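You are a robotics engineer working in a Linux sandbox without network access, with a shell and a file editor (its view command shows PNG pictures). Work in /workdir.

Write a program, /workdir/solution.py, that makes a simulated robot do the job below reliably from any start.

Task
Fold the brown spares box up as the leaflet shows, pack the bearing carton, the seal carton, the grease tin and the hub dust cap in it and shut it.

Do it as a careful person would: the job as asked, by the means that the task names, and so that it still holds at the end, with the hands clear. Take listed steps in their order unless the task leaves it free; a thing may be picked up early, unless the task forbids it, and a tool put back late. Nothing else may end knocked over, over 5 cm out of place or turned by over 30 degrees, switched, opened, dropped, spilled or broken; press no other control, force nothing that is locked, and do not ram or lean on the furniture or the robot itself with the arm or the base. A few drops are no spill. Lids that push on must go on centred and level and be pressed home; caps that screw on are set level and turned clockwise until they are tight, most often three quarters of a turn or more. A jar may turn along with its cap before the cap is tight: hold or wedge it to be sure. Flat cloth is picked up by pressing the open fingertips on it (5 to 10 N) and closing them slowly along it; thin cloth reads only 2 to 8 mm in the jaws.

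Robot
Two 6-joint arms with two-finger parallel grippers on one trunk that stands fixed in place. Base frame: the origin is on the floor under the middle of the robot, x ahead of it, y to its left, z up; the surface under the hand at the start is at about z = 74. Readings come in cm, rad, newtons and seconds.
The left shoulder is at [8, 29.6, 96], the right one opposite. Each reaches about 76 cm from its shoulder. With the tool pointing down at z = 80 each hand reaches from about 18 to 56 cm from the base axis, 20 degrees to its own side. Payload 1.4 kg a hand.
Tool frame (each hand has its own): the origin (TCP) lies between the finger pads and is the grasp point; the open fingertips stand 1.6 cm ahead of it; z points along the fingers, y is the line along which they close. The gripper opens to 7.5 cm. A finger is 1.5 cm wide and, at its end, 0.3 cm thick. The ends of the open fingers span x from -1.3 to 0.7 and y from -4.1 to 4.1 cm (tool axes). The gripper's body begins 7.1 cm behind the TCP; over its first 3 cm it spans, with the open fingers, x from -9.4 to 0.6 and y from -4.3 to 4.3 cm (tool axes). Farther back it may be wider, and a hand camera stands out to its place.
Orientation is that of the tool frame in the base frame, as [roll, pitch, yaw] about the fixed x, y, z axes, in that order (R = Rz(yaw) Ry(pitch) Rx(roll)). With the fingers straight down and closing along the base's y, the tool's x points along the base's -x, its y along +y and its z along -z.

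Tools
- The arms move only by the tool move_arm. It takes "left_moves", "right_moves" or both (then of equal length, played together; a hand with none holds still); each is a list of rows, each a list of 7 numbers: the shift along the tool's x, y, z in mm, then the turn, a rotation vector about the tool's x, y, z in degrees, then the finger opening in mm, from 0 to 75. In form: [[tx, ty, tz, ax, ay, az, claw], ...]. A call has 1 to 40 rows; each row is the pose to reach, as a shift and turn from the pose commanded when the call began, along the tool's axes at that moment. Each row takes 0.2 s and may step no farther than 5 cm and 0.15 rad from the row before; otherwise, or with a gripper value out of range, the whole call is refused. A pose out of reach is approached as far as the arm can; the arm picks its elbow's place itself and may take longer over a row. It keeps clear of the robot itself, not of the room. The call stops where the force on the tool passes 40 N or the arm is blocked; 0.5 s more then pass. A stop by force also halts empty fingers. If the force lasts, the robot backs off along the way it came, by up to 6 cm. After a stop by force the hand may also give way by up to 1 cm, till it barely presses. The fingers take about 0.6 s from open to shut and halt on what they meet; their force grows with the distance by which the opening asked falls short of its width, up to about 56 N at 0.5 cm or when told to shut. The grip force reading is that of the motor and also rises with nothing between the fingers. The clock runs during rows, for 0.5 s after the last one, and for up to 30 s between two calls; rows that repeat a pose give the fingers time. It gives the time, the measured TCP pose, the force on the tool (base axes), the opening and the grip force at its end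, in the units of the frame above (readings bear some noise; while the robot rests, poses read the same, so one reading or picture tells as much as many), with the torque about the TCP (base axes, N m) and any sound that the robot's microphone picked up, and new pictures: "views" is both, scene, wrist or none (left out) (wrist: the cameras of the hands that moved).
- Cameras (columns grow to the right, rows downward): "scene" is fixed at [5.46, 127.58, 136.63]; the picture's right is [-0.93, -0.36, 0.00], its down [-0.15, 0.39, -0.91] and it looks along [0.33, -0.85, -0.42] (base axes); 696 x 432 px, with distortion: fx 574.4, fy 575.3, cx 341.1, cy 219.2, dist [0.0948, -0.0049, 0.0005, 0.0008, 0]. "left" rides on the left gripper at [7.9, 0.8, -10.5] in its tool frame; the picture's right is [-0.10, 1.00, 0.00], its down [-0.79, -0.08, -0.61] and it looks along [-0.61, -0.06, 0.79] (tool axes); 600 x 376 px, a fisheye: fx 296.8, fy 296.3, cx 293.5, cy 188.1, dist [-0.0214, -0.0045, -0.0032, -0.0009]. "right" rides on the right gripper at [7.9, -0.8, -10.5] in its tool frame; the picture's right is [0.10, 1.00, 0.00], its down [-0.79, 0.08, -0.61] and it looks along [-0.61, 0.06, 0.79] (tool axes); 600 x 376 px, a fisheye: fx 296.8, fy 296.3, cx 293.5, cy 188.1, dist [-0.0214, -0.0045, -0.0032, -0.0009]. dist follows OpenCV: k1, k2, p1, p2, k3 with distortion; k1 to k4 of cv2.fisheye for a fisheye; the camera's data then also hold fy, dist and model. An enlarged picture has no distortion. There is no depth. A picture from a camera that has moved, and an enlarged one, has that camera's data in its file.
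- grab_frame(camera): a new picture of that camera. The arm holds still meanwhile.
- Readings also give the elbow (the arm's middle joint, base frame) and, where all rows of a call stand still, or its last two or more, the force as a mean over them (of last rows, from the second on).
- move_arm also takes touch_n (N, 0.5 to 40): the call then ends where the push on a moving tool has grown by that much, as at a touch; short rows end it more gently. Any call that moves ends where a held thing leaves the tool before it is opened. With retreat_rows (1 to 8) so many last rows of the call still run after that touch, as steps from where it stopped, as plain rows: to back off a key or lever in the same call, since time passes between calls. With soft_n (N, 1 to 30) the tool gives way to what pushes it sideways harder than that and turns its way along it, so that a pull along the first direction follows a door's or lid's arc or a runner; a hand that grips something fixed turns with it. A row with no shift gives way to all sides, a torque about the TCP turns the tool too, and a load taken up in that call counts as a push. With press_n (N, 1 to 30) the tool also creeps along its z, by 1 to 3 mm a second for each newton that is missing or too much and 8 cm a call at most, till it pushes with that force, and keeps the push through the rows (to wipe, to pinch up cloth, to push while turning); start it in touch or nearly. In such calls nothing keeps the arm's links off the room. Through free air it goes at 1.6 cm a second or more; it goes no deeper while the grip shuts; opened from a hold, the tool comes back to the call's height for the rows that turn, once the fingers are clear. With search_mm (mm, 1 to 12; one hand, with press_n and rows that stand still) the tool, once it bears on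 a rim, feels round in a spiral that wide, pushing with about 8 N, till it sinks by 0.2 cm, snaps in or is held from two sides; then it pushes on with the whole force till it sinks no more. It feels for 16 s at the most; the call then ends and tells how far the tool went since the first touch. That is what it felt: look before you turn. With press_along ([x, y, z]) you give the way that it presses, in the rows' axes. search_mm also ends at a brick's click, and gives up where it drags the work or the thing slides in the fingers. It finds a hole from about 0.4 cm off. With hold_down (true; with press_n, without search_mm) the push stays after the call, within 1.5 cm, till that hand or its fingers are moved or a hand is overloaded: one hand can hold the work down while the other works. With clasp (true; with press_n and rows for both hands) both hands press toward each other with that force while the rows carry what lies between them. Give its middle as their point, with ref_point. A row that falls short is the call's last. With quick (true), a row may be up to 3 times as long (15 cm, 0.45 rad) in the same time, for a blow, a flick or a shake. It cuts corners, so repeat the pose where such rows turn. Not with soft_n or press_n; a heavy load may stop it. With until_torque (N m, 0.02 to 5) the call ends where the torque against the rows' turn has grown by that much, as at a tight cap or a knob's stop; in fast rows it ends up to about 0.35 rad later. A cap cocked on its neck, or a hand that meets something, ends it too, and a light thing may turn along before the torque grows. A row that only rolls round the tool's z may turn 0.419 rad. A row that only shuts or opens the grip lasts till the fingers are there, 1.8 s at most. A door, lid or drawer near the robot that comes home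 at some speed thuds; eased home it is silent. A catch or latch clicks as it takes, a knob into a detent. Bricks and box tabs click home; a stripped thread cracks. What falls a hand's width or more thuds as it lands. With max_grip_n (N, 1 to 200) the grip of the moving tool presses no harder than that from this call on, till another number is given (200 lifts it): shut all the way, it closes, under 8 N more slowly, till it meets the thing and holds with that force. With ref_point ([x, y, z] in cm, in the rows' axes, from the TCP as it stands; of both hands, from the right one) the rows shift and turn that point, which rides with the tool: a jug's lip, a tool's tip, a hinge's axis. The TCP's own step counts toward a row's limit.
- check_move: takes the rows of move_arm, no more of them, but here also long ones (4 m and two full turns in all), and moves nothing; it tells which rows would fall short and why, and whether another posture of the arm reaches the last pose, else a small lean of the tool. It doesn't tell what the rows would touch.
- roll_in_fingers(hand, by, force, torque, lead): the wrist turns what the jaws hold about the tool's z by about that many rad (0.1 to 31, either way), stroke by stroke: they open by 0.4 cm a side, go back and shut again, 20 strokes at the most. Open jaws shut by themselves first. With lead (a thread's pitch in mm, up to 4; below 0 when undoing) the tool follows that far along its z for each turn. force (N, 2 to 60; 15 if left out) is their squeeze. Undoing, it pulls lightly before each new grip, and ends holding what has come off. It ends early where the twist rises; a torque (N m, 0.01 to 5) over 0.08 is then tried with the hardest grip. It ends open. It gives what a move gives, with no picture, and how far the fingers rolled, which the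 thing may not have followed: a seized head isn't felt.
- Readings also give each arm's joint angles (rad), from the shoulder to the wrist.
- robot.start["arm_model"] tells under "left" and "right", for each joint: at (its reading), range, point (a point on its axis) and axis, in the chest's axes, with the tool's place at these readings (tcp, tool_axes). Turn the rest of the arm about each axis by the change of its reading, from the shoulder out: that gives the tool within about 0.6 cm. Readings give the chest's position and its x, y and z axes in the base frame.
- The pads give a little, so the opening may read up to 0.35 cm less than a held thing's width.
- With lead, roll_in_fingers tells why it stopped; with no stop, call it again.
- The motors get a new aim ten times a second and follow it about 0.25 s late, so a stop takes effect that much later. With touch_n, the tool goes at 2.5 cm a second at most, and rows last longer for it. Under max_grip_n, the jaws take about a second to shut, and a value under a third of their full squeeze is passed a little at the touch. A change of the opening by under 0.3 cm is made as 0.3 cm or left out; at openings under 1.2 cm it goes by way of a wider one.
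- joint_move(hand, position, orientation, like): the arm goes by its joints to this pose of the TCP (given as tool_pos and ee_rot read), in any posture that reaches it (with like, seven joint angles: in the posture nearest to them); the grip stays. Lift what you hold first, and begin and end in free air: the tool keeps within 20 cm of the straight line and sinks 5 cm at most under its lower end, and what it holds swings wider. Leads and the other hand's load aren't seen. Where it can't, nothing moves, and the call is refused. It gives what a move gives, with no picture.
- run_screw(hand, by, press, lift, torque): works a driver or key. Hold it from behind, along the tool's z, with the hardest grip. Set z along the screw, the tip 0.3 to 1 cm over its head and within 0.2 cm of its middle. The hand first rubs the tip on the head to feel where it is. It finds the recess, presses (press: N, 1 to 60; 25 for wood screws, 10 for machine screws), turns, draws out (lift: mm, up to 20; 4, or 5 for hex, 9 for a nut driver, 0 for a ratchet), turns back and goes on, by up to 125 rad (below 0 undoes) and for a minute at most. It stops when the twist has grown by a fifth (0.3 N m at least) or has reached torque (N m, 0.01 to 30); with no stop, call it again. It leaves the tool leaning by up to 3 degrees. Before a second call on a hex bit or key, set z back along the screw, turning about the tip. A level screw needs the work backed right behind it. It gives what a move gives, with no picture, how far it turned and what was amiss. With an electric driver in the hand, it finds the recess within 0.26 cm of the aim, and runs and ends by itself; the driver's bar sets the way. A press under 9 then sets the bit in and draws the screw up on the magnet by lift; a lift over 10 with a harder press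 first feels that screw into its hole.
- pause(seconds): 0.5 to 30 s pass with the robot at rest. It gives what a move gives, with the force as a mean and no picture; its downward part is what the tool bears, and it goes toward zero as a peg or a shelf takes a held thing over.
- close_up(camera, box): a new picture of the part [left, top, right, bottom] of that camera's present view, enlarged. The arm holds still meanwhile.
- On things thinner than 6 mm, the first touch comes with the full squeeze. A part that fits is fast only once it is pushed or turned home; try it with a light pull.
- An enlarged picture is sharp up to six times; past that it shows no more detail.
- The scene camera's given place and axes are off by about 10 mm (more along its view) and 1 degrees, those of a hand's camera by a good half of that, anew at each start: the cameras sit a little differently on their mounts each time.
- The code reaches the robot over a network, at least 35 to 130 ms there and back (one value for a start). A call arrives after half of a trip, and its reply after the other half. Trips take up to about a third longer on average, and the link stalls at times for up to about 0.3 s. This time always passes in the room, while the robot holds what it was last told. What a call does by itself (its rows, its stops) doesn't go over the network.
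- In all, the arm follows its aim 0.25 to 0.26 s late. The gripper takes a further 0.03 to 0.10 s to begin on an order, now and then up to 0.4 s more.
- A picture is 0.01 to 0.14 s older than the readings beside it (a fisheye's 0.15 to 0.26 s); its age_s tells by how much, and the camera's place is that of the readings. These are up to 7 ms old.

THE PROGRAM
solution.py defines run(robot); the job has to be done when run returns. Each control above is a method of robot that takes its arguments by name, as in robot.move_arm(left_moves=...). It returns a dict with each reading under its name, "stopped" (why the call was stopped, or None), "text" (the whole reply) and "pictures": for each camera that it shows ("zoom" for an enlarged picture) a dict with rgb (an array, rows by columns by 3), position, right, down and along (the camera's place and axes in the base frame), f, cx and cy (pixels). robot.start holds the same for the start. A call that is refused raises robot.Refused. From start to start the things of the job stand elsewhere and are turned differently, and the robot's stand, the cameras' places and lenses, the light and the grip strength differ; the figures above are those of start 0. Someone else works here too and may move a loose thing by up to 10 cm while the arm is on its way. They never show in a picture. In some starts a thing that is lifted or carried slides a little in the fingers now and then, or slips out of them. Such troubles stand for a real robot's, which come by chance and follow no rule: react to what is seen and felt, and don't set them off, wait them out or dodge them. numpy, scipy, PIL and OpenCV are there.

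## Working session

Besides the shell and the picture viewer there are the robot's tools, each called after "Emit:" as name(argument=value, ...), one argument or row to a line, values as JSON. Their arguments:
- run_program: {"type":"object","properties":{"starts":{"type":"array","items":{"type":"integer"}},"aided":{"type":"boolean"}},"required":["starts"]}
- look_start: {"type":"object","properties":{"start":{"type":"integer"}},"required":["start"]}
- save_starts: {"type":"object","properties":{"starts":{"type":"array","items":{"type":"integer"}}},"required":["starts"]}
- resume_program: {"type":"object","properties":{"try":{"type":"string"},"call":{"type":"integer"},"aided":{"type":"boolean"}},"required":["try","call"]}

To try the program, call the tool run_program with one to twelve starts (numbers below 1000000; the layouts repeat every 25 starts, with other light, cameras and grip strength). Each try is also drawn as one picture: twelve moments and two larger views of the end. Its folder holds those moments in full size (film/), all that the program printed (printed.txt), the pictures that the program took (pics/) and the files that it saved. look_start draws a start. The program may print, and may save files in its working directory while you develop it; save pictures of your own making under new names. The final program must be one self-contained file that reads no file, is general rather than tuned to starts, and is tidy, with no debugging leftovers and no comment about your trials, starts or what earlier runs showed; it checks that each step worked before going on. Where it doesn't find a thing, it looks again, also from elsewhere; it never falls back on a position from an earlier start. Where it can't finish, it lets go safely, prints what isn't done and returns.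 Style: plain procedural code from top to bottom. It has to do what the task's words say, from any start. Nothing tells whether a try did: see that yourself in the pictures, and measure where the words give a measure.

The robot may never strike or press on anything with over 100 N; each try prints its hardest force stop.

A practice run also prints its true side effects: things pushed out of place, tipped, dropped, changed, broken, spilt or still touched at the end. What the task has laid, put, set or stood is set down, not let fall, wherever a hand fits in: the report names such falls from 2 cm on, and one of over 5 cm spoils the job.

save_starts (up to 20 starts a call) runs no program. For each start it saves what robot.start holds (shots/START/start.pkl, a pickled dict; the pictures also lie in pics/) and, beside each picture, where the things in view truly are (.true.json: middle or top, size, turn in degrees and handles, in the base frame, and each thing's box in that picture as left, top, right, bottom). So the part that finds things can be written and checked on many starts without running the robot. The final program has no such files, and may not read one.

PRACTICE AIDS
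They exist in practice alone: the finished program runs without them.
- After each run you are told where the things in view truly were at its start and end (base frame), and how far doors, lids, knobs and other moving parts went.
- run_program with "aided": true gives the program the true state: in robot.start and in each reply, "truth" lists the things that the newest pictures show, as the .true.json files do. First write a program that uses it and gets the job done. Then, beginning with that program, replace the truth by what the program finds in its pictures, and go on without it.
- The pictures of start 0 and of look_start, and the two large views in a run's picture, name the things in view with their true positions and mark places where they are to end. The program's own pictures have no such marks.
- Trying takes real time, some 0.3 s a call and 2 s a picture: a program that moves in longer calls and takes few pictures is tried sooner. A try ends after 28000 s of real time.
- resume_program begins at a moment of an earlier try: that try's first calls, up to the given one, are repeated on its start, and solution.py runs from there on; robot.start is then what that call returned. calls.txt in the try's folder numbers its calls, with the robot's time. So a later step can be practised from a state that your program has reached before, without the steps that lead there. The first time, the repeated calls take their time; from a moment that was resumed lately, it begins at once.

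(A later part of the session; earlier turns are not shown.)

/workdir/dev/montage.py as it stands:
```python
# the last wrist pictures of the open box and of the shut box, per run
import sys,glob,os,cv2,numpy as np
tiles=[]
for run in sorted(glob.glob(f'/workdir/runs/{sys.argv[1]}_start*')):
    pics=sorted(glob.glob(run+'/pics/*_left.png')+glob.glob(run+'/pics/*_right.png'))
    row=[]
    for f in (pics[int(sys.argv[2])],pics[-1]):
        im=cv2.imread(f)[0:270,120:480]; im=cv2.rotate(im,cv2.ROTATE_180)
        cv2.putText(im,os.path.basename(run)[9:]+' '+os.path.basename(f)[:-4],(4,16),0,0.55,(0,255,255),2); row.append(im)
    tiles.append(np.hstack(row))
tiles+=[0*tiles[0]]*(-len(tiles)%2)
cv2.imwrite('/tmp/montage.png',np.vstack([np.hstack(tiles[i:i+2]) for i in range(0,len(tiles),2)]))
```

```bash
cd /workdir; python3 dev/montage.py 092 -4; sed -n 330,385p src/d_fold.py; echo; cat runs/09[012]*/printed.txt | sed 's/stopped in row.*its limit/force stop/; s/(the readings.*//' | sort | uniq -c | sort -rn
```

```text
def raise_front():
    """Bend the inner wall over, then pull the front wall upright by it."""
    way = front_way(0)
    hand = way["hand"]

    def grip(front, total):
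        frame = panel_frames({**BOX["angles"], "front wall": front, "wall top": 0, "inner wall": total - front})["inner wall"]
        return astride(way, carry(frame, [0, -18.24, 0.15]), total - 90)

    grip_and_bend("inner wall", way, 120)
    go({hand: [(grip(0, total), 0, 0 * Z) for total in (110, 100)]})
    BOX["angles"]["inner wall"] = 100
    hold_floor()
    for low, high, push in ((0, 30, 4 * Z), (30, 88, 4 * from_box(Y) + 4 * Z)):
        go({hand: [(grip(front, 100 + front / 22), 0, push) for front in np.linspace(low, high, 7)[1:]]}, speed=6, rest=1)
    tell("front up", hand)  # dev
    tool = grip(55, 112)
    go({hand: [(grip(77, 107), 0, 0 * Z), grip(66, 109), tool, (tool, 45), tool, backed(tool, 4.5)]})
    BOX["angles"].update({"front wall": 40, "inner wall": 56})
    let_go(OTHER[hand])


def roll_over():
    """Push the front wall upright with one finger, roll the inner wall down with the other and press till the tabs click."""
    way, inward = front_way(-4), from_box(Y)
    hand = way["hand"]

    def at(y, z, tilt, width, push=0, down=0, lean=0):
        tool = astride(dict(way, lean=lean), np.array([0, y - 9.15, z]), tilt, outer_tip(way, width))
        return tool, 10 * width, push * inward - down * Z

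    def rolled(angle, push, down):
        cos, sin = np.cos(np.radians(angle)), np.sin(np.radians(angle))
        outer = np.array([-0.56, 3.0])
        across = np.array([-0.52 - 3.2 * cos + 0.31 * sin, 6.11 + 3.2 * sin + 0.31 * cos]) - outer
        return at(*outer, -np.degrees(np.arctan2(across[1], across[0])), np.linalg.norm(across) - 0.32, push, down)

    to_rest(OTHER[hand])
    swing(hand, at(-9, 13, -35, 5)[0], 50, rest=2)
    check_box(hand)
    hold_floor()
    go({hand: [at(-11, 9, -45, 5), at(-10, 3.2, -52, 5), at(-6, 3.2, -52, 5, 1), at(-3, 3.2, -52, 5, 1, 1)]})
    go({hand: [rolled(160, 1, 2)] + [rolled(angle, 0, 5 if angle < 200 else 8) for angle in range(170, 230, 10)]}, speed=4, rest=2)
    go({hand: [at(-0.4, 2.7, -5, 2.2, 1, 8)]}, speed=3, rest=1)
    go({hand: [(at(-0.3, 2.6, 0, 0.96)[0], 0, -8 * Z)]}, speed=3, rest=4, max_grip_n=200)
    tell("pinched", hand)  # dev
    STATE["clicks"] = 0
    if opening(hand) < 1.3:
        tool = at(-0.3, 1.3, 0, 0.96, lean=-18)[0]
        go({hand: [(at(-0.3, 1.8, 0, 0.96, lean=-10)[0], 13, -3 * Z)]}, speed=4, rest=1)
        ARM[hand]["touch"] = np.array([-8.5, 0, -6.1])
        go({hand: [(tool, 13, -force * Z) for force in (8, 18, 25)]}, speed=3, rest=2)
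        seating = 2  # strokes of the jaws that follow the clicks and work the tabs right down
        for grip in (7.5, 7, 6, 0, 0, 0):
            if seating:

     36 The box is folded, packed and shut.
      5 Trying the near side wall again: a move was cut short: force stop at 40 N 
      3 Trying the grease tin again: the grease tin slipped out of the fingers.
      3 Trying the far side wall again: a move was cut short: force stop at 40 N 
      3 Trying the bearing carton again: the bearing carton slipped out of the fingers.
      2 Trying the far lid wing again: a move was cut short: out of reach.
      1 Trying the seal carton again: the seal carton slipped out of the fingers.
      1 Trying the hub dust cap again: the hub dust cap slipped out of the fingers.
```

View /tmp/montage.png

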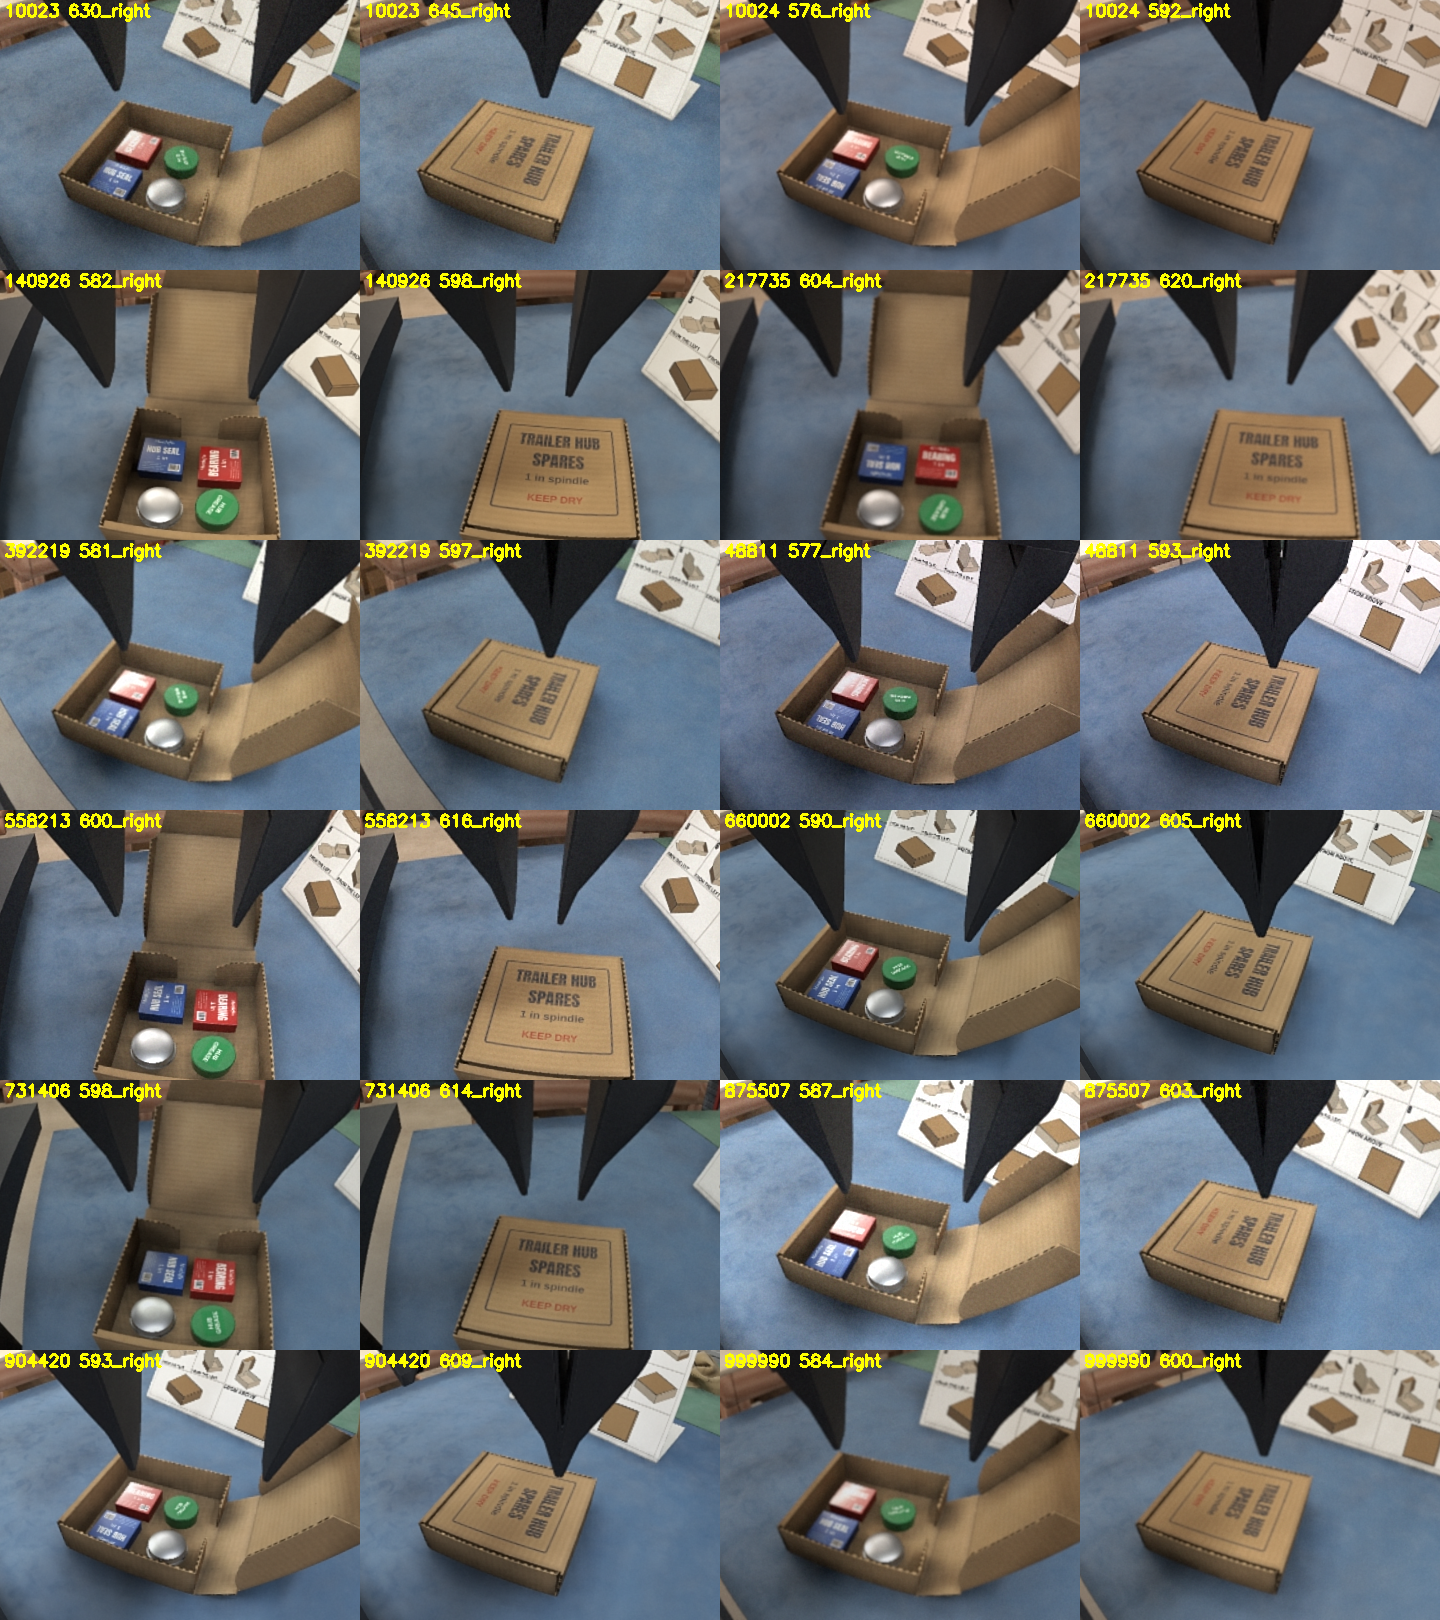

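View /workdir/runs/092_start904420/film.png

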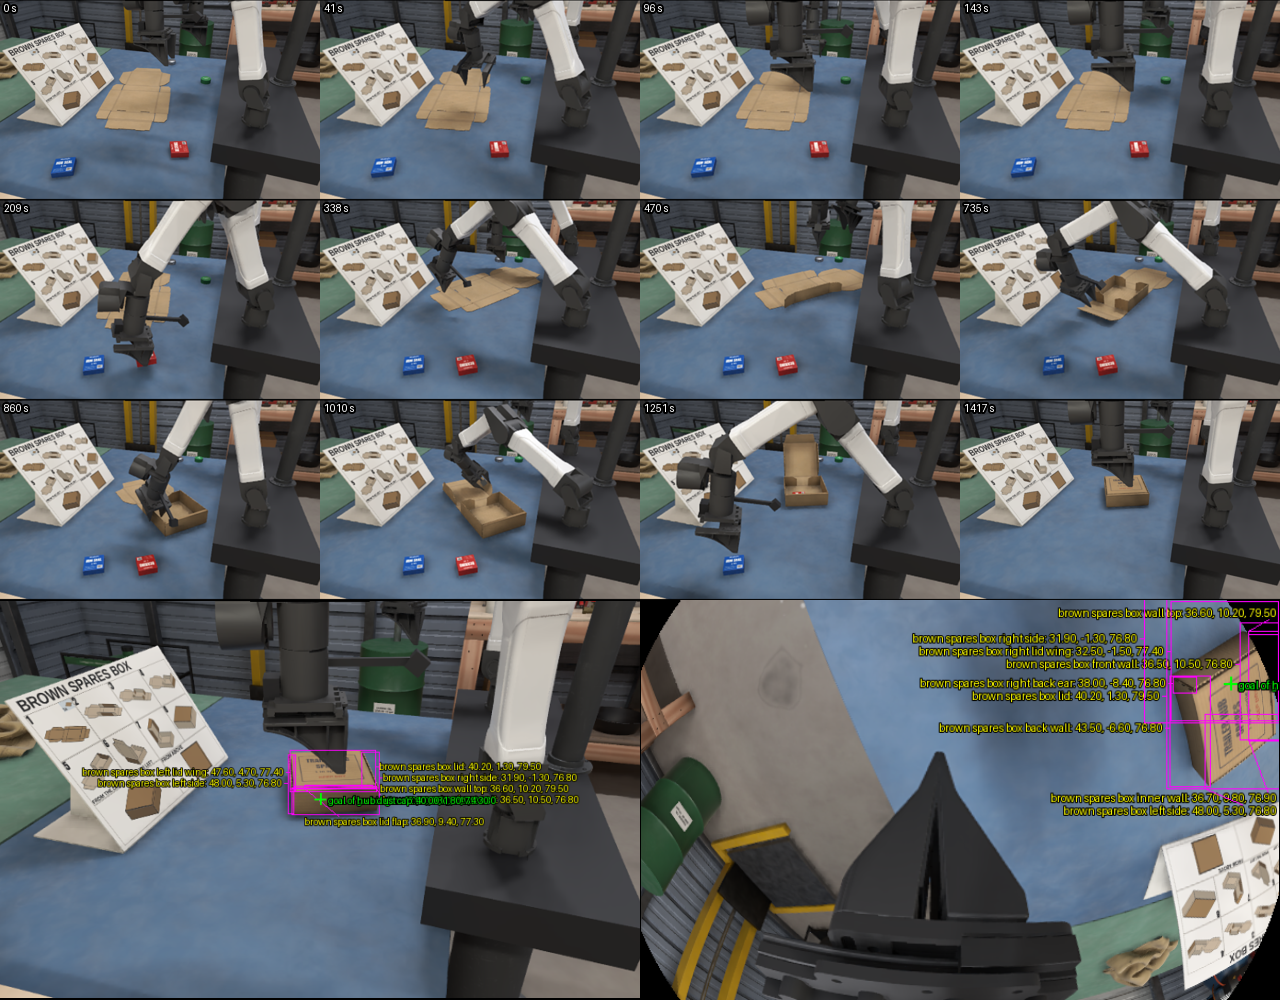

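```bash
cd /workdir && cmp solution.py dev/good_final_090.py && cmp solution.py runs/092_start999990/solution.py && echo "same file as tried"; python3 dev/lint.py; grep -n "^import\|^from" solution.py; grep -n -i "open(\|pickle\|truth\|# dev\|/workdir\|time.sleep" solution.py; sed -n 385,400p src/d_fold.py; echo; for f in runs/09[012]*/printed.txt; do grep -c "force on the tool" $f; done | sort | uniq -c; for f in runs/09[012]*/printed.txt; do grep -c "slipped" $f; done | sort | uniq -c; ls -d runs/09[012]* | sed 's/.*start//' | awk '{print $1%25}' | sort -un | wc -l
```

```text
same file as tried
unused top run
comment 99 # with a straighter elbow the tool is neither steady nor where it is read to be
comment 100 # the arm counts as blocked when the tool trails its command by 15 cm
comment 101 # Expected size of each error of an arm: foot (6), joint zeros (6), hand on the wrist (6), play (6), sag (6).
comment 104 # Balls (x, y, z, radius) that hold the hand behind its fingers, in the tool frame.
comment 257 # a stop also ends the push of the hand that holds the work down
comment 902 # panels in a row are searched by their angles to the table
comment 993 # a faint tint may be only a shadow
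comment 995 # in warm light bright metal is brownish too, but paler
comment 998 # red, blue, green
comment 1086 # in the box, the walls may hide some of it
comment 1210 # Where the box lies (x, y, turn) for each step, for a lid that lies to the right.
comment 1307 # the fingertip has slid into the crease already
comment 1476 # strokes of the jaws that follow the clicks and work the tabs right down
comment 1560 # the arms keep clear of an open lid till it is seen to be shut
comment 1606 # the robot keeps open fingers off its body
comment 1731 # it has slipped into the box, and there it may stay
comment 1819 # the flap is in, but not yet home
comment 1821 # a wing may have caught on a side wall that leans in
{'out of reach', 'lid tried', 'doubted', 'places', 'robot', 'taking', 'busy', 'views', 'clicks', 'reading'}
1887 lines
7:import re
8:from itertools import product
10:import cv2
11:import numpy as np
12:from scipy.ndimage import gaussian_filter, map_coordinates, median_filter
13:from scipy.optimize import least_squares
14:from scipy.spatial import cKDTree
15:from scipy.spatial.distance import cdist
16:from scipy.spatial.transform import Rotation
            if seating:
                clicked = STATE["clicks"] >= 2
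                go({hand: [(tool, 0 if clicked else grip)]}, speed=30, rest=5)
                go({hand: [(tool, 13)]}, speed=30, rest=5)
                seating -= clicked
                tell(f"cycle {grip}", hand)  # dev
        go({hand: [(tool, 13, 0 * Z)]}, speed=5)
        ARM[hand]["touch"] = 1.6 * Z
    tool = ARM[hand]["aim"]
    go({hand: [(tool, 30, 0 * Z), raised(tool, 9)]})
    if STATE["clicks"]:
        BOX["angles"].update(LATCHED)
    let_go(OTHER[hand])


# ---------------------------------------------------------------- the back wall and the lid

     29 0
      6 1
      1 2
     29 0
      6 1
      1 2
25
```

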